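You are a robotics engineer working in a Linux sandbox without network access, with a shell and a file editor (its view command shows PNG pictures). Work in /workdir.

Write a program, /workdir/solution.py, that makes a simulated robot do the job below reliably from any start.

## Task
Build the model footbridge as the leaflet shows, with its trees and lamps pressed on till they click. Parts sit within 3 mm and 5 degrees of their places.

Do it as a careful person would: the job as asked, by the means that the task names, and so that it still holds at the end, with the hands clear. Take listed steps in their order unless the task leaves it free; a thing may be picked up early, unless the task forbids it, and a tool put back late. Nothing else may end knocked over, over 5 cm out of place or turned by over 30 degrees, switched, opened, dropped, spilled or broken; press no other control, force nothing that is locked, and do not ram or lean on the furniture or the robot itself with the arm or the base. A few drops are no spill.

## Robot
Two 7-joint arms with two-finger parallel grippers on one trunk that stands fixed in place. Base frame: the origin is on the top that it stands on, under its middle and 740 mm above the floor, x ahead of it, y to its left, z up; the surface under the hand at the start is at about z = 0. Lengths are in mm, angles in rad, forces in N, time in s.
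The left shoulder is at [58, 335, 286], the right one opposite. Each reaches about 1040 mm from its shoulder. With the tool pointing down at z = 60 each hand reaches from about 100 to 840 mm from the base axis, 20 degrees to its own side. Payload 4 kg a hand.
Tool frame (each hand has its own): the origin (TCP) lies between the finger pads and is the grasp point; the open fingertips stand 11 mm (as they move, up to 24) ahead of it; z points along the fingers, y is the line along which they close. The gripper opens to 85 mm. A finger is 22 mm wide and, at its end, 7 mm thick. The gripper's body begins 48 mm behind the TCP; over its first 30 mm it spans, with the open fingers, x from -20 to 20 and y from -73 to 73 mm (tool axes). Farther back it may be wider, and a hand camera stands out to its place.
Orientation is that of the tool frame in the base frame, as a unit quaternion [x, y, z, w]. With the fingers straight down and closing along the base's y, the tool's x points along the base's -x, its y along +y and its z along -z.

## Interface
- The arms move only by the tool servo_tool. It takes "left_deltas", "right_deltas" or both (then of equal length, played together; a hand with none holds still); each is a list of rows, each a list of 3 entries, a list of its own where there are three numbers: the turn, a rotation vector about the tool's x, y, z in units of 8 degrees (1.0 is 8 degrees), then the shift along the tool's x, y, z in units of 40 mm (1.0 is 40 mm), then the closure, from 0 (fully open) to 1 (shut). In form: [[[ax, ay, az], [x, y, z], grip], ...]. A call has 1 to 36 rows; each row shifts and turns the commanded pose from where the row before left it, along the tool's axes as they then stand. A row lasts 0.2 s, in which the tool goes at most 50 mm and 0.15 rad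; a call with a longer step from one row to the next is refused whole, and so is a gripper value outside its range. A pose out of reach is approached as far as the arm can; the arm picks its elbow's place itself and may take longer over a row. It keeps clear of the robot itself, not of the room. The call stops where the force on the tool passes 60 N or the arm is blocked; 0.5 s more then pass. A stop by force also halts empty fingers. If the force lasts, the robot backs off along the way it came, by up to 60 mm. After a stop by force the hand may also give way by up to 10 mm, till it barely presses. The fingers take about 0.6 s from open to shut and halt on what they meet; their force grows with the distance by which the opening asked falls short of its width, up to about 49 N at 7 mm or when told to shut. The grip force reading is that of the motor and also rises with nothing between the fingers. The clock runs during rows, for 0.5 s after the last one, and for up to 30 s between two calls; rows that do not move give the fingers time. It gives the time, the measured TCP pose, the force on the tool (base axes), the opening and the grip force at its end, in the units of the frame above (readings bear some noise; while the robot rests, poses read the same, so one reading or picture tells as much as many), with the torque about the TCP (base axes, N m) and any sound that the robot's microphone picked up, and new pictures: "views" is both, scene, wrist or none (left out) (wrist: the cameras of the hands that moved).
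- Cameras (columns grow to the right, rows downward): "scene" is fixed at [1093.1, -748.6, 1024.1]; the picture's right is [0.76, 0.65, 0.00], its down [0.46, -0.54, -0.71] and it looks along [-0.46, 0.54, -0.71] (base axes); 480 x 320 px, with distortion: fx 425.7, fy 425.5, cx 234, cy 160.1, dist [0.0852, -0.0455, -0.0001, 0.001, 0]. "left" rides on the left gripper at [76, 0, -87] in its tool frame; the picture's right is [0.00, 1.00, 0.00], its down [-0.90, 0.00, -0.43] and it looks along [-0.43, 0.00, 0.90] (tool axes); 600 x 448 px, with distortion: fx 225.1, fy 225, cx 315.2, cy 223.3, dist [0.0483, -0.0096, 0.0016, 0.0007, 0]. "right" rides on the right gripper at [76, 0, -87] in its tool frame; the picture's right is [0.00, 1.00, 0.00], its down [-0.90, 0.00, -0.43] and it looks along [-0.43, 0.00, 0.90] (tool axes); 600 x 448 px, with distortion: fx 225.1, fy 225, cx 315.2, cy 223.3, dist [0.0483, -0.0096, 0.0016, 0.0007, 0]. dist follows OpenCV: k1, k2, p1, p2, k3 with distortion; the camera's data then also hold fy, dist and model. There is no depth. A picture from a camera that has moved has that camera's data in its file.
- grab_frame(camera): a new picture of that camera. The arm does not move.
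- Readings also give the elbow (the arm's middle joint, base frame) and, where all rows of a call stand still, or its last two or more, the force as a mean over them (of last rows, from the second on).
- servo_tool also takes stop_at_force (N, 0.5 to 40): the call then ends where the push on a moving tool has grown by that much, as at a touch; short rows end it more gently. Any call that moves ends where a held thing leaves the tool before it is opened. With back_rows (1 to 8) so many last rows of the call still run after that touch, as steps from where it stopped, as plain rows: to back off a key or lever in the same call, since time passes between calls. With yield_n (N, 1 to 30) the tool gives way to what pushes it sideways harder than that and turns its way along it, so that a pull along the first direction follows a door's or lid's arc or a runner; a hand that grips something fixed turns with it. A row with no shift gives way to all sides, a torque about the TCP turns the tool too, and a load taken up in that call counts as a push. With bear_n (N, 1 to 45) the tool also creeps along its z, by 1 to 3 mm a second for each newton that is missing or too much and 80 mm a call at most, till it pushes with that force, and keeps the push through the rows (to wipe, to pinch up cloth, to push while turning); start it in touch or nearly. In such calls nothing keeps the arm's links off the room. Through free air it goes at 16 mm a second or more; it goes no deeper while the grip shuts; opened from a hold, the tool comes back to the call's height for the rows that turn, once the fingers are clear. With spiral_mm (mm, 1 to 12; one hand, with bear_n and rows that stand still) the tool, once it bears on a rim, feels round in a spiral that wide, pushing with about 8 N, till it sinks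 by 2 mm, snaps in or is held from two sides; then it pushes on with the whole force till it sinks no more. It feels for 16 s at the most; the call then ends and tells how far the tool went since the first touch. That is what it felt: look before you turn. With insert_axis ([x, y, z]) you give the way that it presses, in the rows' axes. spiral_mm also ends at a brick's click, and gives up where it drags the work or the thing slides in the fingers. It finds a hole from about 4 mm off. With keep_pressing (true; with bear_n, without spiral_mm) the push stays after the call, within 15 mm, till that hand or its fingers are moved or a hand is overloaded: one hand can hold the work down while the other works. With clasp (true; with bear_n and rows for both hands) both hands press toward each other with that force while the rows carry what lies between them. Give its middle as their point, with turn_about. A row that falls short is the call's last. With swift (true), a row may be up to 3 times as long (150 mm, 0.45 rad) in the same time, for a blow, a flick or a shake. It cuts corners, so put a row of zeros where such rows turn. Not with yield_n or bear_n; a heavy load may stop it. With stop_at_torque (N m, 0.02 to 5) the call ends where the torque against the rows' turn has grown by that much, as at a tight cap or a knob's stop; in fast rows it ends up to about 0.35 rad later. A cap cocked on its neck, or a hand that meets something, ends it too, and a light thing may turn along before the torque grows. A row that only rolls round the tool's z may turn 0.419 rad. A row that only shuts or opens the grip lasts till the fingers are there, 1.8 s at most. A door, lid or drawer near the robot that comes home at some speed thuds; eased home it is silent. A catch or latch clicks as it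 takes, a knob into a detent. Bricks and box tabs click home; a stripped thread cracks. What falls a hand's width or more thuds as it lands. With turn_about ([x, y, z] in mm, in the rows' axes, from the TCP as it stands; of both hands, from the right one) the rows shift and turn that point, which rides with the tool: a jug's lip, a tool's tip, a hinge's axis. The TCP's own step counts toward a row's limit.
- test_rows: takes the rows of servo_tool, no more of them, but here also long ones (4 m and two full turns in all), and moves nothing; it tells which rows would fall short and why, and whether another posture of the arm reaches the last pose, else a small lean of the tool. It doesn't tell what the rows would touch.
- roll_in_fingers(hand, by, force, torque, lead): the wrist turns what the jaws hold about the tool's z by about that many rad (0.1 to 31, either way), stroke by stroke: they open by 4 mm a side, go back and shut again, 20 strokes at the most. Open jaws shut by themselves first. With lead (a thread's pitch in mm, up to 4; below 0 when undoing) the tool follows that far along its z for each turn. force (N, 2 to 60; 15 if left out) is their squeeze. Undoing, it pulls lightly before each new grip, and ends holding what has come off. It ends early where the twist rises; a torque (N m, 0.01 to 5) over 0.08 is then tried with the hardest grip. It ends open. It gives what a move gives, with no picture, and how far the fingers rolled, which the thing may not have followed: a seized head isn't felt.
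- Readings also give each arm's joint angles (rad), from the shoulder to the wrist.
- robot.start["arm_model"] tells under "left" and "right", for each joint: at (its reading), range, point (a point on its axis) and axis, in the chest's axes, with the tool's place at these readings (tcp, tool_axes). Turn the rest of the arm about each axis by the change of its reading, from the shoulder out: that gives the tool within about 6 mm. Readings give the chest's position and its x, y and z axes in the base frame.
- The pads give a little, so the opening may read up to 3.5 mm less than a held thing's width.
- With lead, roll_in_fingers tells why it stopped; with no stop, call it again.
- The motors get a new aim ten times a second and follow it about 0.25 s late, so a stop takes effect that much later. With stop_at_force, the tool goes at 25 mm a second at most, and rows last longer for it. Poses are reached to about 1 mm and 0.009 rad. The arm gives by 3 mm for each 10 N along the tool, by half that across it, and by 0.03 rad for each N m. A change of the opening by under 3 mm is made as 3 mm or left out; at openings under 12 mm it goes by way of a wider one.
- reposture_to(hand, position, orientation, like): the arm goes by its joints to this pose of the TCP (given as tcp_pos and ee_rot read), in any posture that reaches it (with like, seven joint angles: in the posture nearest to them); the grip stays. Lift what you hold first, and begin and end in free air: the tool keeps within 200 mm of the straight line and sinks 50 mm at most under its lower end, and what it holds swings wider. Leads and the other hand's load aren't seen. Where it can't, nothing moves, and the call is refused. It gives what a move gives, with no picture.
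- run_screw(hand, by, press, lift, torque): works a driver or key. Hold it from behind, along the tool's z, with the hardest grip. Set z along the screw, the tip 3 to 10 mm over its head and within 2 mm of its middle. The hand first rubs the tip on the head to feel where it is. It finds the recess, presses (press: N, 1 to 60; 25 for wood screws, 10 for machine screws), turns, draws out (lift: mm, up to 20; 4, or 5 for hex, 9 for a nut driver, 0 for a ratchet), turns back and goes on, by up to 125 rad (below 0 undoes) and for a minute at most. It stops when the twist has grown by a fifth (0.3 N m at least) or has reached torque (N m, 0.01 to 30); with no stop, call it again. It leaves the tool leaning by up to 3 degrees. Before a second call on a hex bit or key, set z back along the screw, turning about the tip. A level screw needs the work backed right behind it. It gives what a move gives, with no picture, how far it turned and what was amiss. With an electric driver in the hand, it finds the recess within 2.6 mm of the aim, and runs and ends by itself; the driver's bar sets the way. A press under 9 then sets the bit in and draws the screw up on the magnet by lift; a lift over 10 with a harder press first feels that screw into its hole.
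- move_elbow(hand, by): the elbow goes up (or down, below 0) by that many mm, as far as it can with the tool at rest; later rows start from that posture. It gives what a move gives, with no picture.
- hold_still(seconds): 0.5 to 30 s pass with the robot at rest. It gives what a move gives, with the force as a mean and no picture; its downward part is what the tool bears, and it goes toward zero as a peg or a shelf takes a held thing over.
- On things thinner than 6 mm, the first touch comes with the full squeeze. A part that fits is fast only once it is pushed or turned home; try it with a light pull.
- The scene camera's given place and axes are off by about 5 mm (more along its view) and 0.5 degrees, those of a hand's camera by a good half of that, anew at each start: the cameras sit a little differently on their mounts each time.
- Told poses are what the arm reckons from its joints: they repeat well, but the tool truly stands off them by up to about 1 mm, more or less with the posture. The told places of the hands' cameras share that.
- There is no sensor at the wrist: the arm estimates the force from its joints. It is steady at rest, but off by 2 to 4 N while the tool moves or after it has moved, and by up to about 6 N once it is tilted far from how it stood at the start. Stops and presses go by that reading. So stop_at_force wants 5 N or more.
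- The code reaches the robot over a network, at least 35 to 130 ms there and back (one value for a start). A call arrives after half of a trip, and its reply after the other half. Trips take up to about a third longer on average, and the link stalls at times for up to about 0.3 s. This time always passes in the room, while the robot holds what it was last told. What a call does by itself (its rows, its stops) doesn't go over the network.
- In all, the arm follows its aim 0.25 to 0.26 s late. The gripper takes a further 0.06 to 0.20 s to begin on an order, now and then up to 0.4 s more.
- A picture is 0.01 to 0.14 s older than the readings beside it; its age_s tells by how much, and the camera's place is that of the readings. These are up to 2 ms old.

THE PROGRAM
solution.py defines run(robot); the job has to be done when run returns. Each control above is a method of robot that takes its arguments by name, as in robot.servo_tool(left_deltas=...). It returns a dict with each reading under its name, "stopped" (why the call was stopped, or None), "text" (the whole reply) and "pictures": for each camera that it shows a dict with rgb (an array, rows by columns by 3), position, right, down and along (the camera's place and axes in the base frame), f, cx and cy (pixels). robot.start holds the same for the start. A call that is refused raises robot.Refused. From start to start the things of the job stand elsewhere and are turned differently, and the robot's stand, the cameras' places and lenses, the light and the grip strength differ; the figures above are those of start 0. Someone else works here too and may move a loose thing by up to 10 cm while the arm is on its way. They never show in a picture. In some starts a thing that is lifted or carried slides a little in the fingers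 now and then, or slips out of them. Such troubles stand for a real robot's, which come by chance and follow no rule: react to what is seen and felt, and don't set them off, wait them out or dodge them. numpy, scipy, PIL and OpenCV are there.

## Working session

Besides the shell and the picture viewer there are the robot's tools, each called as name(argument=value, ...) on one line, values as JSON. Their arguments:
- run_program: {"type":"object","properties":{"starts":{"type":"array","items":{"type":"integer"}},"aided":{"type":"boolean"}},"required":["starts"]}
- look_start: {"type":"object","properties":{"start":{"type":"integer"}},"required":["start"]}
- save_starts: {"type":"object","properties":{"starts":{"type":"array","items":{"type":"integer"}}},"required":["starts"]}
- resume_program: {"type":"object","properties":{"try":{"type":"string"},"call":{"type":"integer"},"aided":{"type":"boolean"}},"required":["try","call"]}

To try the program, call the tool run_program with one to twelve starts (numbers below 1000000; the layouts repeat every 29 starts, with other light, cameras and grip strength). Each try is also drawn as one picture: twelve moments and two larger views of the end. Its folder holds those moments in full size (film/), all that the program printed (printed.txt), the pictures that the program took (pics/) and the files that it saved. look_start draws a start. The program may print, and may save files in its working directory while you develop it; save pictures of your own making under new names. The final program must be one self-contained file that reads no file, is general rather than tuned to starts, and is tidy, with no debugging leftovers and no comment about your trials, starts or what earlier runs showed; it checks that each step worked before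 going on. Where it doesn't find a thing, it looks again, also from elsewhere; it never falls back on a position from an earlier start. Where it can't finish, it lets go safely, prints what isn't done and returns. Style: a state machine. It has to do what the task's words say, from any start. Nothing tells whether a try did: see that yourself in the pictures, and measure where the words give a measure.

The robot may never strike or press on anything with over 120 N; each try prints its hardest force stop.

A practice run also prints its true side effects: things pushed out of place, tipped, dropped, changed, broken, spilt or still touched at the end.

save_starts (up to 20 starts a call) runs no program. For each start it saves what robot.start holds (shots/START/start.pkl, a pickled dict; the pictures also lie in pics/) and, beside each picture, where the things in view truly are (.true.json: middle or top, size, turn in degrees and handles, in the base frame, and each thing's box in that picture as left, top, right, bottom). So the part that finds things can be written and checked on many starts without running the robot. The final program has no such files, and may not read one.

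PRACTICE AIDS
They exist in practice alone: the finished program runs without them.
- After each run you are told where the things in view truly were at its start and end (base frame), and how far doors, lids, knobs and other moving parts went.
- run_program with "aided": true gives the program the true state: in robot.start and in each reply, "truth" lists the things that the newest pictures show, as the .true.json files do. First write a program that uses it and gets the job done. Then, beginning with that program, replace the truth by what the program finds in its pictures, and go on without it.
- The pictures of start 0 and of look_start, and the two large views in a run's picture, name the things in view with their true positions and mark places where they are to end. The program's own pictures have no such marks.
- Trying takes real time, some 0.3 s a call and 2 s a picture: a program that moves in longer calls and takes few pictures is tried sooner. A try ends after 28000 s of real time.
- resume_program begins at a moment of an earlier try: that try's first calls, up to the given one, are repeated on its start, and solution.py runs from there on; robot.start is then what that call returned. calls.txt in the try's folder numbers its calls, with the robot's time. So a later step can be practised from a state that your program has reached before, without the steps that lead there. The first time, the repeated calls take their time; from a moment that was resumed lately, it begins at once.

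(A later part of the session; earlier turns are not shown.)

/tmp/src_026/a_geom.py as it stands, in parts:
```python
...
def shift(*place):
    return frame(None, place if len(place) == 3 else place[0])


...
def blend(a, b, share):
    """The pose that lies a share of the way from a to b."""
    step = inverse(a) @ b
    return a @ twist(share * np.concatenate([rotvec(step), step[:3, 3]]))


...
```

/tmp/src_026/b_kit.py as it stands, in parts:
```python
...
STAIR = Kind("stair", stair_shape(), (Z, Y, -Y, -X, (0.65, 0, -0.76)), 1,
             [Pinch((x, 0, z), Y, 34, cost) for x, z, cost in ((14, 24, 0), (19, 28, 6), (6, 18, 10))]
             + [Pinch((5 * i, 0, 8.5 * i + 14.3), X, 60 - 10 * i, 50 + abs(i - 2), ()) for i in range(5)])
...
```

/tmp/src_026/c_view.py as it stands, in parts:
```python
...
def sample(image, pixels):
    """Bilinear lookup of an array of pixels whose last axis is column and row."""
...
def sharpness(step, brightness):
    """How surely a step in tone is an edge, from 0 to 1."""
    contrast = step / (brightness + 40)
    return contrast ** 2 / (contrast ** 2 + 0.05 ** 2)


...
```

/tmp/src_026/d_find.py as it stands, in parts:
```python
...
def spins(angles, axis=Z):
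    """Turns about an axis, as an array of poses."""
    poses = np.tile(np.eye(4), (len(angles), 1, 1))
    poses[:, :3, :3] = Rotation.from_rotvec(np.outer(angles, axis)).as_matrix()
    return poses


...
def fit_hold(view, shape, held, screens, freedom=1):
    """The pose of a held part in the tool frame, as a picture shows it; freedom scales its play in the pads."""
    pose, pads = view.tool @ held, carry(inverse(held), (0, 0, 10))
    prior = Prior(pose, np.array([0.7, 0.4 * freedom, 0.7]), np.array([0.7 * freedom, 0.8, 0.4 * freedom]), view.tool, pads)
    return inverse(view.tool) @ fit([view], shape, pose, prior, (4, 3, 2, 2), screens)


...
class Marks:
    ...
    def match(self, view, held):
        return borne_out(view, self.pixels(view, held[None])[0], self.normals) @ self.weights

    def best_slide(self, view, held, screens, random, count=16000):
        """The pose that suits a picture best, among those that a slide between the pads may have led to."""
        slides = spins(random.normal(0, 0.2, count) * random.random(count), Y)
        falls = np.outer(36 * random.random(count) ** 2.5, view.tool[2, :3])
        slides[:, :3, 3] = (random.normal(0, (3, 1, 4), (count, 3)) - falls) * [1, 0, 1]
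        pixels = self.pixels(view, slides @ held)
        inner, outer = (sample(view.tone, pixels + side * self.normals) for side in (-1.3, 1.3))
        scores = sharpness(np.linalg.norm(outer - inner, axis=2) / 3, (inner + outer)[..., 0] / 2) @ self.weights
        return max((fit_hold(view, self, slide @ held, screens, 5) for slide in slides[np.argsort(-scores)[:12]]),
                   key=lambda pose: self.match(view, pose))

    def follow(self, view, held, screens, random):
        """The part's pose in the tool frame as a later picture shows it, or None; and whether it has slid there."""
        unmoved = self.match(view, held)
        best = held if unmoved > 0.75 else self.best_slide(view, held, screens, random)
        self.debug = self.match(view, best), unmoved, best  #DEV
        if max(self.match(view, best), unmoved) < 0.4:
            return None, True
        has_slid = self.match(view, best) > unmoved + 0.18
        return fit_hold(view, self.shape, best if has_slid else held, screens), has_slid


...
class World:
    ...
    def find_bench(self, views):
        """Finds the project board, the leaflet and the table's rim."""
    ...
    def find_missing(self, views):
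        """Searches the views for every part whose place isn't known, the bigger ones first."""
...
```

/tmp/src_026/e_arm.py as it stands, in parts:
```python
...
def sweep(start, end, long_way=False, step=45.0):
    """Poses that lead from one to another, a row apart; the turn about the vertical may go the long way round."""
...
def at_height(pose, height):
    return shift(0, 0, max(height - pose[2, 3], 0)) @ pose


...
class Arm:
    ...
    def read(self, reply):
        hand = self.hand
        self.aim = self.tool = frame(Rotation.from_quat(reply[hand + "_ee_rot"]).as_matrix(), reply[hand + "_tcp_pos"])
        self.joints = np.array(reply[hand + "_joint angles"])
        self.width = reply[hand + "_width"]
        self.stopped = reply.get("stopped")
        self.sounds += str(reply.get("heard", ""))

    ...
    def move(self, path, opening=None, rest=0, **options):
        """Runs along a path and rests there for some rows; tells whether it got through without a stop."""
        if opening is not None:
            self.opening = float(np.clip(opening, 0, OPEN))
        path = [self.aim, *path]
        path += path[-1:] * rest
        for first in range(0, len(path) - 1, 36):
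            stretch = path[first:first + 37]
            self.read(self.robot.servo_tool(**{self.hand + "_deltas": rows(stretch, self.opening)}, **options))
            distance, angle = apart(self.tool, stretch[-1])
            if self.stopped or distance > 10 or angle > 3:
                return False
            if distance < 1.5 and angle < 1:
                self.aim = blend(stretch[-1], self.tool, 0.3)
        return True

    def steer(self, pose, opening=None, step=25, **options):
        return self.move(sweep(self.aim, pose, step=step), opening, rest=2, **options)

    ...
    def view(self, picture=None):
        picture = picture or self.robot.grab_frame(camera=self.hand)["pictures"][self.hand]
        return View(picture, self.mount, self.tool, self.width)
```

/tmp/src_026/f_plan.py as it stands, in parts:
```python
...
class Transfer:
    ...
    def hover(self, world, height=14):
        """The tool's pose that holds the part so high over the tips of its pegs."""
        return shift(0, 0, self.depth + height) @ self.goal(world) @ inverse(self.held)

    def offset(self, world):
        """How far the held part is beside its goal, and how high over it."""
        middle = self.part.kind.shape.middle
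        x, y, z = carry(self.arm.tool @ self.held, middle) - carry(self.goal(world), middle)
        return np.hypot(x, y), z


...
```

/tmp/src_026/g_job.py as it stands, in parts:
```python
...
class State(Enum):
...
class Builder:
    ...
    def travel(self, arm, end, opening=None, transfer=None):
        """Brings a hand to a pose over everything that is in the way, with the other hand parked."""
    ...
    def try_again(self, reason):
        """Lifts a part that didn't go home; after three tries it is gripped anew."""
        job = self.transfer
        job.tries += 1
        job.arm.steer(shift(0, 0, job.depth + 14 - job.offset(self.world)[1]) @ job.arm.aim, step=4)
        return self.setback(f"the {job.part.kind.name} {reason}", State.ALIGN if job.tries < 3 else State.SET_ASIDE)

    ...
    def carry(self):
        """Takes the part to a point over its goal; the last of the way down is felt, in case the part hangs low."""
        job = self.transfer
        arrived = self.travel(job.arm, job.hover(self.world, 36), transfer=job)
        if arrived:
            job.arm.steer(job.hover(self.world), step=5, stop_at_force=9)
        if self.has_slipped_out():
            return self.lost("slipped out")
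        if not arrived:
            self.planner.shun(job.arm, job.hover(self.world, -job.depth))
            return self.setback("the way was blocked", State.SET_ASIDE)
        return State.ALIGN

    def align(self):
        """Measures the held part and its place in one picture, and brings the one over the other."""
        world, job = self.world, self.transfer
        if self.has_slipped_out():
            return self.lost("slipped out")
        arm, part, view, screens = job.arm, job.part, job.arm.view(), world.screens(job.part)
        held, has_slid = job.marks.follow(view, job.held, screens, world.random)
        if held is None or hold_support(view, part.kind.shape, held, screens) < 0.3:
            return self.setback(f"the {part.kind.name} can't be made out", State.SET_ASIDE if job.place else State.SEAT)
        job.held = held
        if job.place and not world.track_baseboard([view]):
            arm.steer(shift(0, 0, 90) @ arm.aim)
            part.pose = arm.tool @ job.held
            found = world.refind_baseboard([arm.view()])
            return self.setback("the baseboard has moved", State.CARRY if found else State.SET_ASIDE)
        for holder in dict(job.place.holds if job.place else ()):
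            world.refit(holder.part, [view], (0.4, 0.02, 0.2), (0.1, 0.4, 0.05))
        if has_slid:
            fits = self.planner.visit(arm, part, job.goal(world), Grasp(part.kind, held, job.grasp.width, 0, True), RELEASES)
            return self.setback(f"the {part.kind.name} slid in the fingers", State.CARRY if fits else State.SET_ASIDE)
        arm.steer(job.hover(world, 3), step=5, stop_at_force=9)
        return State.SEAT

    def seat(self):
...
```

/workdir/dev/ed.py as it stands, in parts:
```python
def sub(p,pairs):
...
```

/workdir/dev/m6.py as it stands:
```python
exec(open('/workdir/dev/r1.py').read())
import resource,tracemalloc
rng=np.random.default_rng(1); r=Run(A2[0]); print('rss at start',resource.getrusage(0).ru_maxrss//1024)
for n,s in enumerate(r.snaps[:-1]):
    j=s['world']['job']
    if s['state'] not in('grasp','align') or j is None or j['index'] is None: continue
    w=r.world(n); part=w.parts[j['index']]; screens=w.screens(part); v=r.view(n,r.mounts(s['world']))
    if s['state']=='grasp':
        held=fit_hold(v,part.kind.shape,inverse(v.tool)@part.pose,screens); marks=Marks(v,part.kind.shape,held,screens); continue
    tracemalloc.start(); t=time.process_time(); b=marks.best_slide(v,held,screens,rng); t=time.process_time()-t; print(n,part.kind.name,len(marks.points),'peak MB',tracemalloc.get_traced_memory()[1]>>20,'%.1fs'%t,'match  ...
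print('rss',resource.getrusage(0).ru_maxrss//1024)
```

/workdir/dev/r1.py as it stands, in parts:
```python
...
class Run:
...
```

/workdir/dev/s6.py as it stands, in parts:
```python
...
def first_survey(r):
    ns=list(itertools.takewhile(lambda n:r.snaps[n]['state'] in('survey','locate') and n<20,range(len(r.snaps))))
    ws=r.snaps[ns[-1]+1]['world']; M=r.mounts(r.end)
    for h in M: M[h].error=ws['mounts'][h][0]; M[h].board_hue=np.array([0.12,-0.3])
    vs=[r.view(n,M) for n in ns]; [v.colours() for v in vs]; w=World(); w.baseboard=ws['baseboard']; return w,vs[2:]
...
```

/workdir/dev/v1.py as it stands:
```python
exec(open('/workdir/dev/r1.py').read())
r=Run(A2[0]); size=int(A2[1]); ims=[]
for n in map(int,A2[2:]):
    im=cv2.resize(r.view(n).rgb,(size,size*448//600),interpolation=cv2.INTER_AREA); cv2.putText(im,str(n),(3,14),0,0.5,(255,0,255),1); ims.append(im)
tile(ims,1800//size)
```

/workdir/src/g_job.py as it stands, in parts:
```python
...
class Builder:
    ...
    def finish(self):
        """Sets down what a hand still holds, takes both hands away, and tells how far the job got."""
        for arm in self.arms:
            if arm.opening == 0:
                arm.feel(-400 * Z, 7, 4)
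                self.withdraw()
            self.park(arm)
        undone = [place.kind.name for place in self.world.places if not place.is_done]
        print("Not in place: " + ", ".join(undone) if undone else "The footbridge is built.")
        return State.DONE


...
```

```bash
cd /workdir; cat > /tmp/e.py <<'E'
exec(open('/workdir/dev/ed.py').read())
sub('src/d_find.py',[(('''    def best_slide(self''','''    def follow(self'''),'''    def contrasts(self, view, holds):
        """For each pose in the tool frame, how much the picture changes across the marks."""
        pixels = self.pixels(view, holds)
        inner, outer = (sample(view.tone, pixels + side * self.normals) for side in (-1.3, 1.3))
        return sharpness(np.linalg.norm(outer - inner, axis=2) / 3, (inner + outer)[..., 0] / 2) @ self.weights

    def best_slide(self, view, held, screens, random, count=16000):
        """The pose that suits a picture best, among those that a slide between the pads may have led to."""
        slides = spins(random.normal(0, 0.2, count) * random.random(count), Y)
        falls = np.outer(36 * random.random(count) ** 2.5, view.tool[2, :3])
        slides[:, :3, 3] = (random.normal(0, (3, 1, 4), (count, 3)) - falls) * [1, 0, 1]
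        scores = np.concatenate([self.contrasts(view, some @ held) for some in np.array_split(slides, 40)])
        return max((fit_hold(view, self, slide @ held, screens, 5) for slide in slides[np.argsort(-scores)[:12]]),
                   key=lambda pose: self.match(view, pose))

''')])
E
python3 /tmp/e.py; python3 dev/m6.py 026_start202 | tail -8
cat > dev/m7.py <<'E'
exec(open('/workdir/dev/s6.py').read().split('if A2:')[0])
import resource
def rss(t): print(t,resource.getrusage(0).ru_maxrss//1024,'MB',int(time.process_time()),'s',flush=True)
r=Run(A2[0]); rss('start'); w,vs=first_survey(r); rss('views'); w.find_bench(vs); rss('bench'); w.find_missing(vs); rss('parts')
E
python3 dev/m7.py 026_start202; cat dev/l6.py | head -30
```

```text
78 tree 202 peak MB 11 1.1s match 0.85 [0.02 0.   0.06] r[ 0.05 -0.09  0.  ]
82 tree 221 peak MB 12 1.1s match 0.88 [ 0.09 -0.05 -0.05] r[ 0.    0.   -0.05]
86 tree 230 peak MB 13 1.2s match 0.84 [-1.01 -0.06  3.62] r[-0.1 -1.5  0.1]
87 tree 230 peak MB 13 1.1s match 0.83 [-1.13 -0.06  3.61] r[-0.11 -1.3   0.11]
91 tree 215 peak MB 12 1.1s match 0.85 [ 0.07 -0.01 -0.07] r[-0.01 -0.07 -0.  ]
95 lamp 201 peak MB 11 1.0s match 0.84 [ 0.08  0.01 -0.08] r[-0.05 -0.08 -0.  ]
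99 lamp 226 peak MB 12 1.2s match 0.91 [-0.09  0.03  0.22] r[ 0.11 -0.1  -0.03]
rss 113
start 86 MB 0 s
views 234 MB 1 s
bench 259 MB 6 s
parts 275 MB 108 s
exec(open('/workdir/dev/s6.py').read().replace('if A2:','if 0:'))
B2=A2; A2=[]
exec(open('/workdir/dev/p4.py').read().split('\n',1)[1])
# l6.py run...: survey offline, then plan the whole job with ideal results
for name in B2:
    r=Run(name); w,vs=first_survey(r); t0=time.time(); w.find_bench(vs); w.find_missing(vs)
    print(name,'parts',len(w.parts),'min support %.2f'%min(p.seen.support for p in w.parts),'%.0fs'%(time.time()-t0),flush=True)
    arms=[Arm(FakeRobot(int(name.split('start')[1])),h) for h in('right','left')]
    for a in arms: a.aim=a.tool=a.home; a.joints=a.chain.solve(a.home_joints,a.home)
    pl=Planner(w,arms); pl.fence_in(); n=0; pickle.dump((w.baseboard,w.board,w.leaflet,w.extent,[(p.kind.name,p.pose) for p in w.parts]),open('/tmp/world_%s.pkl'%name,'wb'))
    while w.open_places() and n<25:
        n+=1; t0=time.time(); j=pl.next_transfer(w.open_places(),QUICK) or pl.next_transfer(w.open_places(),PATIENT)
        if not j: print('   NO PLAN',w.open_places()[0].kind.name); [report(pl,p) for p in w.loose(w.open_places()[0].kind)]; break
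        if not j.place or j.cost>60 or len(B2)==1: print('  ',pl.patience,tshow(j,w),'%.0fs'%(time.time()-t0),flush=True)
        j.part.pose=j.goal(w)
        if j.place: w.build_in(j.part,j.place)
    print('   transfers',n,flush=True)
```

```bash
cd /workdir; cat dev/lg.sh; dev/lg.sh 026_start204 "way was blocked" 32 45 1 | cut -c1-260
```

```text
#!/bin/bash
# lg.sh run pattern before after [nth]: log lines round the nth match
f=$(ls -d /workdir/runs/$1*/ | head -1)log.txt; [ -d /workdir/runs/$1 ] && f=/workdir/runs/$1/log.txt; n=$(grep -n "$2" $f | sed -n "${5:-1}p" | cut -d: -f1); a=$((n-$3)); [ $a -lt 1 ] && a=1
sed -n "${a},$((n+$4))p" $f | grep -v "^  view\|^  cpu" | sed 's/\[ */[/g; s/ *\]/]/g; s/  */ /g; s/\. / /g; s/\.\]/]/g; s/stopped in row \([0-9]*\) ([a-z]* hand)/row\1/; s/support/s/' | cut -c1-200
 t275.9 r tcp[404.3 -120 117.4] w66.1 g0 F[1 2 0] 
 t277.1 r tcp[404.2 -120 117.2] w66.1 g0 F[1 2 0] 
CHECK
 baseboard [404.5 -120 27.8] e[-0 -0 90] s 0.78 621
 t281.2 r tcp[404.7 -119.9 161.2] w84.8 g0 F[2 2 -1] 
 baseboard [404.1 -119.8 27.4] e[0.2 0 90.1] s 0.79 1896
 refit pier [105.3 0.2 -0.1] e[0.4 -0.1 -0.1] s 0.79
 refit pier [-105.3 -0.7 0.1] e[-0.4 -0.3 0.1] s None
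 refit deck [0.8 0.1 36.3] e[-0.6 0.1 -179.9] s 0.79
CHOOSE
 plan stair [550 320 26] left place 3 cost 24 width 34 open 52/42 lean 0/0 cam 112/90 tcp in part [14 0 41.38]
APPROACH
 t290.3 r tcp[403.5 -514.8 330.3] w84.8 g0 F[3 1 -0] 
 t295.0 l tcp[554.9 307.4 123] w60.5 g0 F[0 -1 -0] 
 t297.4 l tcp[555.3 306.9 93.2] w60.5 g0 F[1 2 -1] 
 settle: change 0.1 0.0 s 0.67 646
 settle: change 1.9 0.0 s 0.67 646
 settle: change 2.1 0.0 s 0.67 646
GRASP
 t298.9 l tcp[555.6 306.9 92.5] w52.4 g0 F[1 1 -1] 
 t302.1 l tcp[555.1 307.6 41.6] w52.4 g0 F[1 -1 -0] 
 t303.1 l tcp[555.1 307.5 41.7] w37.2 g0 F[1 -1 -0] 
 t304.7 l tcp[555.1 307.5 41.7] w33.9 g42 F[1 -1 -0] 
 hold: from planned [-0.36 0.11 0.11] r[-0.06 0.06 0.01] s 0.52
 t306.5 l tcp[555.5 307.3 62.8] w33.9 g41 F[1 0 -3] 
CARRY
 t310.4 l tcp[406.3 20.3 140.6] w33.9 g42 F[-9 8 52] 
 NO DRIVE left [404.4 23.3 113.3] e[-179.9 0 90] [0.99 0.55 0.41 1.73 -0.3 0.9 -2.01] {}
 SETBACK the way was blocked
SET_ASIDE
CARRY
 t313.0 l tcp[434.6 133.9 75.4] w33.9 g42 F[2 -2 1] 
 NO DRIVE left [437.7 129.4 99.5] e[-179.9 0 90] [0.78 0.62 0.4 1.9 -0.32 0.7 -1.77] {}
 SETBACK the way was blocked
SET_ASIDE
CARRY
 t315.0 l tcp[437.5 129.1 99] w33.9 g42 F[0 1 -0] 
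 t317.0 l tcp[437.7 129.8 76.5] w33.9 g41 F[0 -1 -1] 
ALIGN
 slide: best 0.63 held 0.18 [0.7 -0.12 21.12] r[-0.05 -2.45 0.05] SLID
 hold: from planned [0.39 0.02 21.14] r[-0.15 -2.25 0.02] s 0.58
 SETBACK the stair slid in the fingers
CARRY
 t320.8 l tcp[438.1 127.2 120.7] w33.9 g42 F[-0 -0 -0] 
 t322.9 l tcp[437.8 127.7 98.3] w33.9 g42 F[0 -2 -1] 
ALIGN
 slide: best 0.65 held 0.60 [-0.46 -0.08 1.03] r[-0.01 0.09 0.05] 
 hold: from planned [0.31 -0.06 21.51] r[-0.18 -2.22 0.06] s 0.55
 t325.8 l tcp[438.6 128.2 87.9] w33.9 g42 F[0 -1 0] off [0.24 -0.78 13.02] 0.26 
SEAT
 t328.8 l tcp[438.6 128.2 75.6] w33.9 g42 F[-0 -1 -0] off [0.24 -0.78 0.72] 0.26 row12: touch 
RELEASE
 t330.2 l tcp[437.8 127.3 75.6] w42.0 g0 F[1 -1 -1] 
 t332.3 l tcp[438.1 126.2 127] w42.0 g0 F[0 -2 -2] 
 t333.9 l tcp[438.1 126.2 126.9] w59.9 g0 F[0 -2 -2] 
CHECK
 refit stair [263.4 -34 -16] e[-0.2 0.1 179.6] s 0.73
CHOOSE
 plan stair [347 230 38] right place 4 cost 24 width 34 open 52/42 lean 0/0 cam -73/-90 tcp in part [6 0 30.38]
APPROACH
 t341.0 l tcp[399.9 514 329.5] w84.8 g0 F[0 -2 -3] 
 t346.6 r tcp[344.3 236.9 136.8] w59.9 g0 F[1 2 1] 
 t349.0 r tcp[344.5 235.7 104.2] w59.9 g0 F[2 2 1] 
 settle: change 1.1 0.2 s 0.69 664
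 settle: change 3.0 0.2 s 0.69 664
 settle: change 1.0 0.2 s 0.69 664
GRASP
 t350.5 r tcp[344.5 235.8 104.4] w52.1 g0 F[2 2 1] 
 t354.4 r tcp[343.9 236 41.9] w52.1 g0 F[2 1 1] 
 t355.4 r tcp[343.9 235.9 41.8] w38.1 g0 F[2 1 1] 
```

```bash
cd /workdir; dev/lg.sh 026_start206 "isn't where" 10 22 1; echo ------; dev/lg.sh 026_start208 "stood on a rim" 16 20 1; echo -----; grep -h "F\[" runs/026_start2*/log.txt | awk '{match($0,/F\[[^]]*\]/); s=substr($0,RSTART+2,RLENGTH-3); n=split(s,a," "); m=0; for(i=1;i<=n;i++){v=a[i]+0; if(v<0)v=-v; if(v>m)m=v}; if(m>22) print}' | cut -c1-170 | head -30
```

```text
 plan deck [610 -69 20] right place 2 cost 18 width 58 open 76/66 lean 0/0 cam 90/90 tcp in part [0 0 22.07]
APPROACH
 t214.6 l tcp[400.1 514.3 329.4] w85.3 g0 F[1 -1 1] 
 t218.9 r tcp[611.1 -69.9 93.9] w75.9 g0 F[1 0 1] 
 t221.2 r tcp[610.9 -69.9 63.8] w75.9 g0 F[-1 0 1] 
 settle: change 0.7 0.1 s 0.06 1546
 settle: change 0.7 0.0 s 0.05 1546
 settle: change 1.5 0.3 s 0.25 1546
 FORGET deck [610 -69 20]
 SETBACK the deck isn't where it was
SEARCH
 t225.7 r tcp[610.8 -69.8 161.3] w85.3 g0 F[0 -1 1] 
 t229.8 r tcp[611.1 -69.8 161.1] w85.3 g0 F[-0 -0 0] 
 t233.9 r tcp[610.8 -69.4 160.3] w85.3 g0 F[1 0 -0] 
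 t238.0 r tcp[611.4 -69.8 163] w85.3 g0 F[0 -1 1] 
 part truss [504.6 -434.3 54.7] [-0 -0 -179.9] 0.66 c0.92
 part truss [504.6 -379.3 54.7] [-0 -0 -180] 0.61 c0.96
 part stair [399.1 333.5 37.5] [0 -0 -54] 0.63 c0.93
 part stair [465.2 366.7 25.5] [-0 -0 -84.1] 0.65 c0.88
 part tree [371.5 260 27.2] [180 -90 175.5] 0.70 c0.74
 part tree [657.7 315.3 27.2] [-180 -90 57.1] 0.72 c0.76
 part cross beam [549.5 -189.8 16.5] [-0 0 -175.9] 0.67 c0.76
 part cross beam [598.4 -299.3 16.5] [0 -0 83.8] 0.74 c0.89
 part cross beam [678.4 -313.3 16.5] [-0 -0 -119.6] 0.83 c0.94
 part lamp [625.6 160.6 54] [0 -0 90.1] 0.80 c0.51
 part lamp [625.6 105.7 54] [0 -0 90.1] 0.79 c0.49
 part deck [624 -122.8 19.5] [0 0 90] 0.67 c0.92
CHOOSE
------
 t777.3 r tcp[615.4 106 100.9] w15.3 g44 F[0 1 -0] 
 hold: from planned [-0.69 0.23 -0.21] r[0.01 0.42 -0.37] s 0.80
 t779.1 r tcp[615.1 105.2 122.5] w15.3 g44 F[-0 1 -0] 
CARRY
 t782.7 r tcp[493.3 -237.6 162.2] w15.3 g44 F[-0 2 -1] 
 t784.7 r tcp[493.4 -237.6 140] w15.3 g44 F[-0 1 -0] 
ALIGN
 slide: best 0.91 held 0.91 [-0 0 -0] r[0 0 0] 
 hold: from planned [-0.79 0.3 -0.15] r[0.06 0.52 -0.38] s 0.82
 baseboard [445.9 -68.6 27.5] e[0.1 -0.1 89.4] s 0.79 429
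 t786.5 r tcp[494.5 -238.3 128.8] w15.3 g43 F[-0 2 -0] off [0.14 -1.85 13.02] 0.33 
SEAT
 t788.2 r tcp[494.8 -238.6 126.6] w15.3 g44 F[-0 1 -1] off [0.06 -1.83 10.8] 0.21 row6: touch 
 t790.0 r tcp[493.8 -238.2 139.5] w15.3 g44 F[0 2 0] off [0.45 -0.99 23.71] 0.27 
 SETBACK the lamp stood on a rim
ALIGN
 slide: best 0.85 held 0.85 [-0 0 0] r[0 0 0] 
 hold: from planned [-0.81 0.33 -0.18] r[0.19 0.82 -0.41] s 0.81
 baseboard [446.2 -68.2 27.6] e[0 -0.1 89.3] s 0.78 432
 t791.9 r tcp[493.4 -238.3 129.1] w15.3 g44 F[-1 2 -1] off [-0.09 -0.25 13.19] 0.28 
SEAT
 t794.8 r tcp[493 -238.1 118.1] w15.3 g43 F[-0 2 0] off [0.09 0.15 2.19] 0.28 row11: touch 
PRESS
 t797.9 r tcp[493.4 -238.2 116.7] w15.3 g44 F[-1 0 1] off [-0.08 -0.97 0.82] 0.48 row12: touch {'heard': 'snap'}
RELEASE
 t799.3 r tcp[493.5 -238.3 116.6] w24.5 g0 F[-0 0 -0] 
 t801.1 r tcp[483.7 -235.5 152.5] w24.5 g0 F[-0 2 -0] 
 t802.7 r tcp[483.2 -235.7 152] w60.5 g0 F[-1 2 -1] 
CHECK
 baseboard [446.1 -68.1 27.7] e[0.2 -0.1 89.2] s 0.76 423
 refit lamp [-170.3 -53.5 -0.1] e[0.3 -0 -0] s 0.86
CHOOSE
INSPECT
-----
  t772.8 l tcp[509.  104.  107.8] w14.8 g41 F[-6.  3. 34.] off [ -2.42  -3.09 -10.07] 0.69  {'heard': 'snap'}
  t825.0 l tcp[ 513.  -232.2  114.2] w15.6 g40 F[-5.  6. 30.] off [-3.18 -1.93 -3.23] 1.34  {'heard': 'snap'}
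  t765.4 l tcp[509.5  97.2 108.5] w14.8 g39 F[-9.  2. 37.] off [-2.07 -3.15 -8.74] 0.72  {'heard': 'snap'}
  t310.4 l tcp[406.3  20.3 140.6] w33.9 g42 F[-9.  8. 52.]  
  t920.2 l tcp[458.8  48.2 106. ] w14.8 g42 F[-7.  5. 33.] off [ -2.3   -1.73 -11.42] 0.80  {'heard': 'snap'}
  t916.5 l tcp[ 491.2 -197.5  110.3] w15.2 g38 F[-2.  8. 28.] off [-2.55 -3.32 -6.46] 0.94  {'heard': 'snap'}
  t796.9 l tcp[509.2  98.  109.2] w14.7 g41 F[-8.  4. 39.] off [-2.38 -2.13 -7.85] 0.71  {'heard': 'snap'}
  t827.2 l tcp[509.   48.  106.9] w14.8 g46 F[-6.  4. 33.] off [-1.93 -2.9  -9.65] 1.13  {'heard': 'snap'}
```

```bash
cd /workdir; dev/lg.sh 026_start207 "stood on a rim" 26 50 1
```

```text
 t503.8 r tcp[469.5 -325.5 55.1] w58.0 g38 F[-1 1 -0] 
CARRY
 t506.7 r tcp[429.6 -97.2 212.6] w58.0 g38 F[0 1 -0] 
 t508.6 r tcp[430.7 -96.9 190.1] w58.0 g38 F[0 0 1] 
ALIGN
 slide: best 0.84 held 0.11 [1.25 0.03 1.33] r[0.06 -2.98 -0.14] SLID
 hold: from planned [0.38 -0.09 1.76] r[-0.35 -3.23 0.04] s 0.78
 baseboard [427.6 -28.2 27.7] e[-0 -0 92.7] s 0.78 594
 refit truss [0.9 22.1 37.9] e[-0.3 -0.5 -0.3] s 0.56
 refit truss [0.6 -22.3 40.1] e[0.3 0.1 -0.3] s 0.61
 SETBACK the cross beam slid in the fingers
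CARRY
 t512.0 r tcp[430.4 -98.6 213.2] w58.0 g38 F[0 -0 1] 
 t514.0 r tcp[430.8 -98.7 191.5] w58.0 g38 F[-1 0 1] 
ALIGN
 slide: best 0.79 held 0.79 [0 -0 -0] r[0 0 0] 
 hold: from planned [0.27 -0.08 1.94] r[-0.34 -3.39 0.05] s 0.73
 baseboard [427.5 -28.3 28] e[-0 0 92.8] s 0.80 771
 refit truss [0.9 22.2 37.9] e[-0.2 -0.5 -0.3] s 0.61
 refit truss [0.6 -22.3 40.1] e[0.3 0.1 -0.3] s 0.62
 t515.8 r tcp[430.6 -97.7 180.4] w58.0 g38 F[0 -1 1] off [0.57 0.06 12.9] 0.21 
SEAT
 t517.8 r tcp[430.7 -97.8 176.1] w58.0 g38 F[-1 -0 0] off [0.47 -0.04 8.6] 0.21 row7: touch 
 t519.5 r tcp[430.6 -97.6 191.3] w58.0 g38 F[-0 1 1] off [0.66 0.04 23.8] 0.21 
 SETBACK the cross beam stood on a rim
ALIGN
 slide: best 0.76 held 0.76 [-0 -0 -0] r[0 0 0] 
 hold: from planned [-0.03 -0.15 2.09] r[-0.48 -3.32 0.27] s 0.73
 baseboard [427.5 -28 27.8] e[-0.1 0 92.8] s 0.78 777
 refit truss [0.9 22.1 37.9] e[-0.1 -0.5 -0.3] s 0.59
 refit truss [0.5 -22.4 40.1] e[0.3 0.1 -0.2] s 0.64
 t521.3 r tcp[430.6 -97.6 180.4] w58.0 g38 F[0 1 1] off [0.22 0 12.9] 0.32 
SEAT
 t524.3 r tcp[431.2 -98.3 167.9] w58.0 g38 F[-1 -1 1] off [-0.67 -0.44 0.4] 0.22 row12: touch 
RELEASE
 t525.7 r tcp[431.2 -98.4 167.8] w66.4 g0 F[-1 -0 1] 
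 t527.2 r tcp[430.8 -99 192.1] w66.4 g0 F[-0 1 1] 
 t528.4 r tcp[430.8 -99 192] w66.4 g0 F[-0 1 1] 
CHECK
 baseboard [427.6 -28.5 27.8] e[-0.1 0 92.8] s 0.79 1029
 refit cross beam [-69.9 -0.3 115.9] e[-0.4 1.6 0.8] s 0.83
CHOOSE
 plan cross beam [618 -277 17] right place 8 cost 38 width 58 open 76/66 lean 0/0 cam 76/93 tcp in part [0 0 21.57]
APPROACH
 t533.2 r tcp[618.4 -277 88.6] w76.4 g0 F[-1 1 0] 
 t535.5 r tcp[618.4 -277 58.2] w76.4 g0 F[-1 0 1] 
 settle: change 0.4 0.3 s 0.80 252
 settle: change 1.6 0.3 s 0.80 252
 settle: change 2.4 0.3 s 0.80 252
GRASP
 t536.9 r tcp[618.5 -277 58.4] w76.4 g0 F[-1 0 0] 
 t538.9 r tcp[617.7 -277.4 32.9] w76.4 g0 F[-1 0 1] 
 t539.9 r tcp[617.6 -277.4 32.9] w61.2 g0 F[-1 0 1] 
 t541.2 r tcp[617.6 -277.4 32.8] w58.0 g38 F[-1 0 1] 
 hold: from planned [0.48 0.11 -0.86] r[0.14 -0.34 0.27] s 0.68
 t542.9 r tcp[618.1 -277.1 54.8] w58.0 g37 F[0 1 -1] 
CARRY
 t546.8 r tcp[424.6 42 209.3] w58.0 g38 F[-0 -0 -1] 
 t548.8 r tcp[425.3 41.5 188] w58.0 g37 F[-1 0 0] 
ALIGN
 slide: best 0.76 held 0.25 [-0.96 0.06 1.6] r[-0.09 3.51 0.21] SLID
 hold: from planned [-0.81 0.19 0.85] r[0.2 3.01 0.26] s 0.74
 baseboard [427.6 -28.5 27.5] e[-0.1 -0.1 92.7] s 0.78 1383
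 refit truss [0.9 21.9 37.9] e[-0.4 -0.5 -0.2] s 0.58
 refit truss [0.5 -22.4 40.1] e[0.3 0.1 -0.2] s 0.6
 SETBACK the cross beam slid in the fingers
CARRY
 t551.8 r tcp[424.5 42 212.2] w58.0 g38 F[0 -1 2] 
 t553.7 r tcp[424.3 42.6 190.1] w58.0 g38 F[-0 0 1] 
ALIGN
```

```bash
cd /workdir; dev/lg.sh 025_start90 "way was blocked" 12 14 1; echo ----; dev/lg.sh 025_start90 "wasn't reached" 10 12 1; echo; grep -c "way was blocked" runs/0{16,18,19,22,24,25,26}_*/log.txt | grep -v ":0"
```

```text
 settle: change 1.9 0.2 s 0.77 281
 settle: change 2.2 0.2 s 0.77 281
GRASP
 t694.1 l tcp[681.9 346.9 81.1] w48.0 g0 F[-1 -1 3] 
 t697.1 l tcp[669 330 43.2] w48.0 g0 F[-1 1 3] 
 t698.1 l tcp[669 330 43.2] w34.0 g0 F[-1 1 3] 
 t699.5 l tcp[669 330 43.2] w29.5 g42 F[-0 0 4] 
 hold: from planned [-0.44 0.22 0.82] r[-0.01 0.04 -0.2] s 0.72
 t701.2 l tcp[668.9 330.1 64.1] w29.5 g42 F[-1 1 2] 
CARRY
 NO DRIVE left [450.6 205.9 112.7] e[-179.6 -60 -60.4] [0 1.4 1.04 0.44 -1.28 1.97 -0.68] {}
 SETBACK the way was blocked
SET_ASIDE
 t728.2 l tcp[668.9 329.1 43] w29.5 g41 F[-1 1 4] row8: touch 
RELEASE
 t729.6 l tcp[668.9 329.2 42.9] w38.4 g0 F[-1 0 4] 
 t731.6 l tcp[681.4 347 82.1] w38.4 g0 F[-2 -0 1] 
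 t733.3 l tcp[681.4 347 82] w60.3 g0 F[-2 -0 1] 
CHECK
 refit tree [344.8 -177.5 0.3] e[-86.4 -86 -126.5] s 0.8
CHOOSE
 plan tree [657 312 27] left place [458.3 192 12] e[0 0 -120] cost 92 width 30 open 48/38 lean 30/60 cam 57/60 tcp in part [15.37 0 63.87]
----
 CANT left hand would fall short: row 1, 23, 24 (row 1: joint 4, 6 at its end (1 is at the shoulder); short by 20.0 mm and 0.0 rad; no clear posture reaches the last pose from here; it does with the t
 CANT left hand would fall short: row 13, 14, 15, 16, 17, 18, 19, 20, 21, 22, 23, 24, 26, 27, 28 (row 13: joint 6, 7 at its end (1 is at the shoulder); short by 3.0 mm and 0.105 rad; no clear posture 
 CANT left hand would fall short: row 1, 14, 15 (row 1: joint 4, 6 at its end (1 is at the shoulder); short by 27.0 mm and 0.0 rad; no clear posture reaches the last pose from here; it does with the t
 CANT left hand would fall short: row 1, 22, 23, 24 (row 1: joint 4, 6 at its end (1 is at the shoulder); short by 24.0 mm and 0.0 rad; no clear posture reaches the last pose from here; it does with t
 CANT left hand would fall short: row 1, 2, 3, 4, 24, 25, 26, 27, 28, 29, 30, 31 (row 1: joint 4, 6 at its end (1 is at the shoulder); short by 76.0 mm and 0.0 rad; no clear posture reaches the last p
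 CANT left hand would fall short: row 1, 2, 17, 18 (row 1: joint 4, 6 at its end (1 is at the shoulder); short by 39.0 mm and 0.0 rad; no clear posture reaches the last pose from here; it does with th
 CANT left hand would fall short: row 1, 14, 15, 16 (row 1: joint 4, 6 at its end (1 is at the shoulder); short by 25.0 mm and 0.0 rad; no clear posture reaches the last pose from here; it does with t
 CANT left hand would fall short: row 15, 16, 17, 18, 19, 20, 21, 22, 23, 24, 25, 26, 27, 28, 29 (row 15: joint 6, 7 at its end (1 is at the shoulder); short by 4.0 mm and 0.157 rad; no clear posture 
 CANT left hand would fall short: row 1, 13, 14 (row 1: joint 4, 6 at its end (1 is at the shoulder); short by 43.0 mm and 0.0 rad; no clear posture reaches the last pose from here; it does with the t
 NO DRIVE left [681.4 347 300] e[-176 29.8 58.9] [-0.17 1.46 0.95 0.04 -1.31 2.05 -0.91] {'any_posture': True}
 SETBACK the tree wasn't reached
CHOOSE
 plan tree [657 312 27] left place [458.3 192 12] e[0 0 90] cost 93 width 30 open 48/38 lean 30/60 cam -123/90 tcp in part [15.37 -0 63.87]
APPROACH
 CANT left hand would fall short: row 1 (row 1: joint 4, 6 at its end (1 is at the shoulder); short by 20.0 mm and 0.0 rad; another posture of the arm reaches the last pose)
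 t751.1 l tcp[681.4 347 82] w60.3 g0 F[-2 -1 1] 
 text: left hand out of reach, approached as far as the arm can: row 1 (row 1: joint 4, 6 at its end (1 is at the shoulder); short by 22.0 mm and 0.0 rad)
 NO DRIVE left [679.7 346.9 111.4] e[-180 -29.9 -122.9] [-0.17 1.46 0.95 0.04 -1.31 2.05 -0.91] {}
 t757.2 l tcp[407 513.9 330.1] w85.3 g0 F[-1 1 0] 
 t764.4 l tcp[679.9 346.1 111.3] w60.3 g0 F[-1 0 2] 
 t766.6 l tcp[679.9 347 81.4] w60.3 g0 F[-2 1 3] 

runs/022_start101/log.txt:1
runs/025_start88/log.txt:3
runs/025_start90/log.txt:1
runs/026_start204/log.txt:2
```

```bash
cd /workdir; cat > /tmp/e.py <<'E'
exec(open('/workdir/dev/ed.py').read())
sub('src/e_arm.py',[
('''        self.width = reply[hand + "_width"]
''','''        self.width, self.force = reply[hand + "_width"], np.linalg.norm(reply[hand + "_ft_force"])
'''),
('''            if self.stopped or distance > 10 or angle > 3:
                return False
            if distance < 1.5 and angle < 1:
                self.aim = blend(stretch[-1], self.tool, 0.3)
        return True
''','''            if self.stopped:
                return False
            if distance < 1.5 and angle < 1:
                self.aim = blend(stretch[-1], self.tool, 0.3)
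            elif self.force > 15 and "bear_n" not in options:
                self.aim = stretch[-1]
            if distance > 10 or angle > 3:
                return False
        return True
''')])
sub('src/g_job.py',[
('''        job.arm.steer(shift(0, 0, job.depth + 14 - job.offset(self.world)[1]) @ job.arm.aim, step=4)
''','''        job.arm.steer(shift(0, 0, max(job.depth + 14 - job.offset(self.world)[1], 8)) @ job.arm.aim, step=4)
'''),
('''        arrived = self.travel(job.arm, job.hover(self.world, 36), transfer=job)
''','''        passes_deck = job.place and job.part.kind is STAIR
        arrived = self.travel(job.arm, job.hover(self.world, 72 if passes_deck else 36), transfer=job)
'''),
('''        arm.steer(job.hover(world, 3), step=5, stop_at_force=9)
        return State.SEAT
''','''        low = job.hover(world, 3)
        level = at_height(low, arm.aim[2, 3])
        arm.move(sweep(arm.aim, level, step=5) + sweep(level, low, step=5), rest=2, stop_at_force=9)
        return State.SEAT
''')])
E
python3 /tmp/e.py; sed -n '/def shaft_cost/,/def cheapest/p' src/f_plan.py; cat dev/p4.py dev/k1.py; grep -n "NO\|SETBACK\|DRAG" runs/025_start89/log.txt | tail -22; grep -n "  view" runs/025_start89/log.txt | tail -1
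```

```text
    def shaft_cost(self, part, pose, grasp):
        """The cost of what a loaded hand would brush on the upright way to or from a pose."""
        things, hand = self.world.things(part), gripper_shape(grasp.width, True)
        lifts = [shift(0, 0, rise) @ pose for rise in (14, 28, 45, 70, 100)]
        brushed = max(overlap(part.kind.shape, lift, things) for lift in lifts)
        return 10 * brushed + 10 * (3 - min(gap(hand, lift @ inverse(grasp.held), things, 3) for lift in lifts))

    def visit(self, arm, part, pose, grasp, spreads):
        """What it costs an arm to hold the part at a pose: cost, finger spread and wrist angle; or None."""
        tool = pose @ inverse(grasp.held)
        joints = arm.posture_at(tool)
        room = (joints is not None or self.patience == BOLD) and self.hand_room(part, pose, grasp, spreads)
        if not room:
            return None
        ways_out = at_height(shift(0, 0, 30) @ tool, 150), tool @ shift(0, 0, -grasp.standoff)
        if joints is not None and all(arm.chain.follows(joints, sweep(tool, far)) for far in ways_out):
            strain, wrist = 20 * max(0.8 - joints[3], 0), joints[6]
        elif self.patience == BOLD:
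            strain, wrist = 30, 0
        else:
            return None
        shunned = sum(other is arm and np.less(apart(tool, failed), (10, 12)).all() for other, failed in self.failures)
        return room[0] + self.shaft_cost(part, pose, grasp) + strain + 25 * shunned, room[1], wrist

    def cheapest(self, offers, leads_on=None):
exec(open('/workdir/dev/r1.py').read())
import collections
class FakeRobot:
    def __init__(s,n): s.start=pickle.load(open('/workdir/shots/%d/start.pkl'%(n%29 if n%29!=14 else 43),'rb'))
def setup(name,n):
    r=Run(name); w=r.world(n); arms=[Arm(FakeRobot(int(name.split('start')[1])),h) for h in('right','left')]
    for a in arms: a.aim=a.tool=a.home; a.joints=a.chain.solve(a.home_joints,a.home)
    pl=Planner(w,arms); pl.fence_in(); return r,w,arms,pl
def why(pl,arm,part,pose,g,spreads):
    w=pl.world; tool=pose@inverse(g.held); j=arm.posture_at(tool)
    if j is None: return 'ik'
    shut=gripper_shape(g.width,True)
    if gap(shut,tool,w.floors(),2)<1.2: return 'floor'
    for q in w.parts:
        if q is not part and gap(shut,tool,[(q.kind.shape,q.pose)],3)<2: return q.kind.name
    if gap(shut,tool,w.things(part),3)<2: return 'leaflet/robot'
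    if not pl.hand_room(part,pose,g,spreads): return 'spread'
    if not pl.visit(arm,part,pose,g,spreads): return 'follow'
    return 'ok'
def report(pl,part):
    part.pose=squared(part.kind,part.pose,Y); print(part.kind.name,part.middle.round(),'axis',part.pose[:3,2].round(2))
    for arm,_ in pl.arms_for(part.middle):
        C=collections.defaultdict(collections.Counter)
        for g in grasps(part.kind,part.pose):
            C[(g.width,round(heading((inverse(g.held)[:3,2]@np.array([-Z,X+Y,Z]).T))))][why(pl,arm,part,part.pose,g,SPREADS)]+=1
        print('  ',arm.hand,' '.join('%s:%s'%(k,'OK' if c['ok'] else '/'.join(x for x in c if c[x])) for k,c in sorted(C.items())))
def tshow(j,w):
    if not j: return 'None'
    tool=j.part.pose@inverse(j.held); end=j.goal(w)@inverse(j.held)
    return '%s %s %s %s cost %.0f width %d open %.0f/%.0f lean %.0f/%.0f tcp %s'%(j.part.kind.name,j.part.middle.round(),j.arm.hand,'seat' if j.place else eshow(j.end),j.cost,j.grasp.width,j.opening,j.release,lean(tool),lean(end),inverse(j.held)[:3,3].round())
if A2 and ':' in A2[0]:
  for a in A2:
    name,n=a.split(':'); r,w,arms,pl=setup(name,int(n)); places=w.open_places()
    for p in w.loose(places[0].kind): report(pl,p)
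    t0=time.time(); print(tshow(pl.next_transfer(places,1) or pl.next_transfer(places,4),w),'%.0fs'%(time.time()-t0))
# k1.py run view kinds...: can each kind be built in from each of its rests?
exec(open('/workdir/dev/p4.py').read())
r,w0,arms,pl=setup(A2[0],int(A2[1])); rng=np.random.default_rng(1)
for name in A2[2:]:
    kind=[k for n,k in KIND.items() if name in n][0]
    for i,rest in enumerate(kind.rests):
        for trial in range(3):
            w=copy.copy(w0); w.steps=leaflet_steps(); w.places=[p for s in w.steps for p in s]; w.parts=[]
            for p in itertools.takewhile(lambda p:p.kind is not kind,w.places):
                p.part=Part(p.kind,w.baseboard@p.pose); p.part.place=p; w.parts.append(p.part)
            while True:
                pose=w.board@shift(rng.uniform(-380,380),rng.uniform(-140,140),0)@turn(Z,rng.uniform(0,360))@shift(-carry(rest,kind.shape.middle)*[1,1,0]-kind.lowest(rest)*Z)@rest
                if gap(kind.shape,shift(0,0,1)@pose,w.obstacles(),5)>0.9 and gap(kind.shape,pose,[(BASEBOARD.shape,w.baseboard)],20)>15: break
            part=Part(kind,pose); w.parts.append(part); pl.world=w; t0=time.time(); steps=[]
            where='%s %s'%(part.middle.round(),round(heading(pose[:3,0]+0.01*pose[:3,2])))
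            for n in range(4):
                j=pl.next_transfer(w.open_places(),QUICK) or pl.next_transfer(w.open_places(),PATIENT)
                if not j: steps.append('NONE'); break
                steps.append('%s w%d %.0f/%.0f'%(j.arm.hand[0],j.grasp.width,lean(part.pose@inverse(j.held)),lean(j.goal(w)@inverse(j.held))))
                if j.place: break
                part.pose=j.end
            print(kind.name,'rest',i,where,' > '.join(steps),'%.0fs'%(time.time()-t0),flush=True)
218:  SETBACK the deck slipped out
245:  DRAG ('right', '[ 583.  -126.    53.6] e[-180.   -25.   177.2]', array([26.97, -1.33, -0.  ]))
252:  SETBACK no deck is to be had
331:  SETBACK things have moved
414:  SETBACK the stair slipped out
463:  SETBACK the stair is hemmed in
501:  SETBACK no stair is to be had
527:  SETBACK the stair is hemmed in
549:  SETBACK the lamp slipped out
575:  SETBACK the stair is hemmed in
614:  SETBACK no stair is to be had
639:  DRAG None
641:  SETBACK no stair is to be had
667:  SETBACK no stair is to be had
692:  DRAG None
694:  SETBACK no stair is to be had
720:  SETBACK no stair is to be had
745:  DRAG None
747:  SETBACK no stair is to be had
773:  SETBACK no stair is to be had
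798:  DRAG None
800:  SETBACK no stair is to be had
783:  view 126 left
```

```bash
cd /workdir; for d in runs/0{16,17,18,19,20,21,22,24,25,26}_*; do s=$(grep -h "slipped out" $d/printed.txt | sed 's/Setback: the //; s/ slipped out//; s/cross //' | tr '\n' ' '); e=$(grep -h "Not in place\|built" $d/printed.txt | sed 's/Not in place: /FAIL /; s/The footbridge is built./ok/' | cut -c1-30); [ -n "$s" -o "$e" != ok ] && echo "$(basename $d): $s=> $e"; done; cat dev/x_drop.py
```

```text
016_start35: => FAIL deck, stair, stair, truss
016_start62: => FAIL cross beam
017_start1: truss => FAIL stair, stair, cross beam,
017_start10: deck truss truss => FAIL stair, stair, cross beam,
017_start17: truss => FAIL stair, stair, cross beam,
017_start2: deck => FAIL deck, stair, stair, truss
017_start3: truss => FAIL stair, stair, truss, cros
017_start8: truss => FAIL stair, stair, cross beam,
018_start2: pier pier => ok
018_start40: => FAIL stair, stair, truss, trus
020_start12: deck => FAIL deck, stair, stair, truss
020_start2: deck => FAIL stair, stair, truss, trus
020_start7: deck => FAIL deck, stair, stair, truss
021_start12: deck => FAIL deck, stair, stair, truss
021_start2: deck => FAIL stair, stair, truss, trus
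021_start7: deck => FAIL stair, stair, truss, trus
022_start100: => FAIL lamp
022_start106: deck truss => ok
022_start111: pier => ok
024_start100: stair => FAIL stair, truss, truss, cros
024_start101: stair beam lamp lamp => ok
024_start102: stair beam tree lamp lamp => ok
024_start103: stair beam lamp => ok
024_start104: stair beam tree => ok
024_start106: stair beam tree tree lamp lamp => ok
025_start87: pier stair stair truss beam tree lamp => ok
025_start88: pier => FAIL pier, pier, deck, stair, 
025_start89: deck stair lamp => FAIL stair, truss, truss, cros
025_start90: stair beam lamp => ok
025_start91: pier deck stair truss beam tree lamp => ok
025_start92: pier deck beam lamp => FAIL deck, stair, stair, truss
025_start98: pier deck stair truss beam tree lamp => ok
026_start201: => 
026_start202: tree => ok
026_start204: deck beam => ok
026_start205: tree => ok
026_start207: truss beam tree => ok
026_start209: tree => ok
026_start210: deck => ok
026_start211: pier => ok

# ---- stress test: lets parts fall on their way, and skips steps
DROPS=dict(DROPS); RNG=[None]
def open_places(self):
    return next(filter(None,([p for p in self.steps[i] if p.part is None] for i in STEPS)),[])
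World.open_places=open_places
old_carry=Builder.carry
def carry_(self):
    j=self.transfer; k=j.part.kind.name
    if RNG[0] is None: RNG[0]=np.random.default_rng(int(abs(self.arms[0].mount.error[0,3])*1e5))
    if (j.place or globals().get('EARLY')) and DROPS.get(k,0)>0 and RNG[0].random()<CHANCE:
        DROPS[k]-=1; arm=j.arm
        for o in self.arms:
            if o is not arm: self.park(o)
        path=next(self.planner.routes(arm,arm.joints,arm.aim,j.hover(self.world),j,400),None)
        if path:
            n=min(RNG[0].integers(3,9),len(path)) if globals().get('EARLY') else RNG[0].integers(1,len(path)+1); arm.move(path[:n]); arm.grip(j.grasp.width+14); arm.grip(0)
            log('  DROPPED',k,n,len(path),carry(arm.tool@j.held,j.part.kind.shape.middle)); print('dropped',k,carry(arm.tool@j.held,j.part.kind.shape.middle).round())
            if self.has_slipped_out(): return self.lost('slipped out')
    return old_carry(self)
Builder.carry=carry_
```

```bash
cd /workdir; timeout 500 python3 dev/p4.py 025_start89:124; python3 dev/v1.py 025_start89 600 121 122 123
```

```text
None 4s
```

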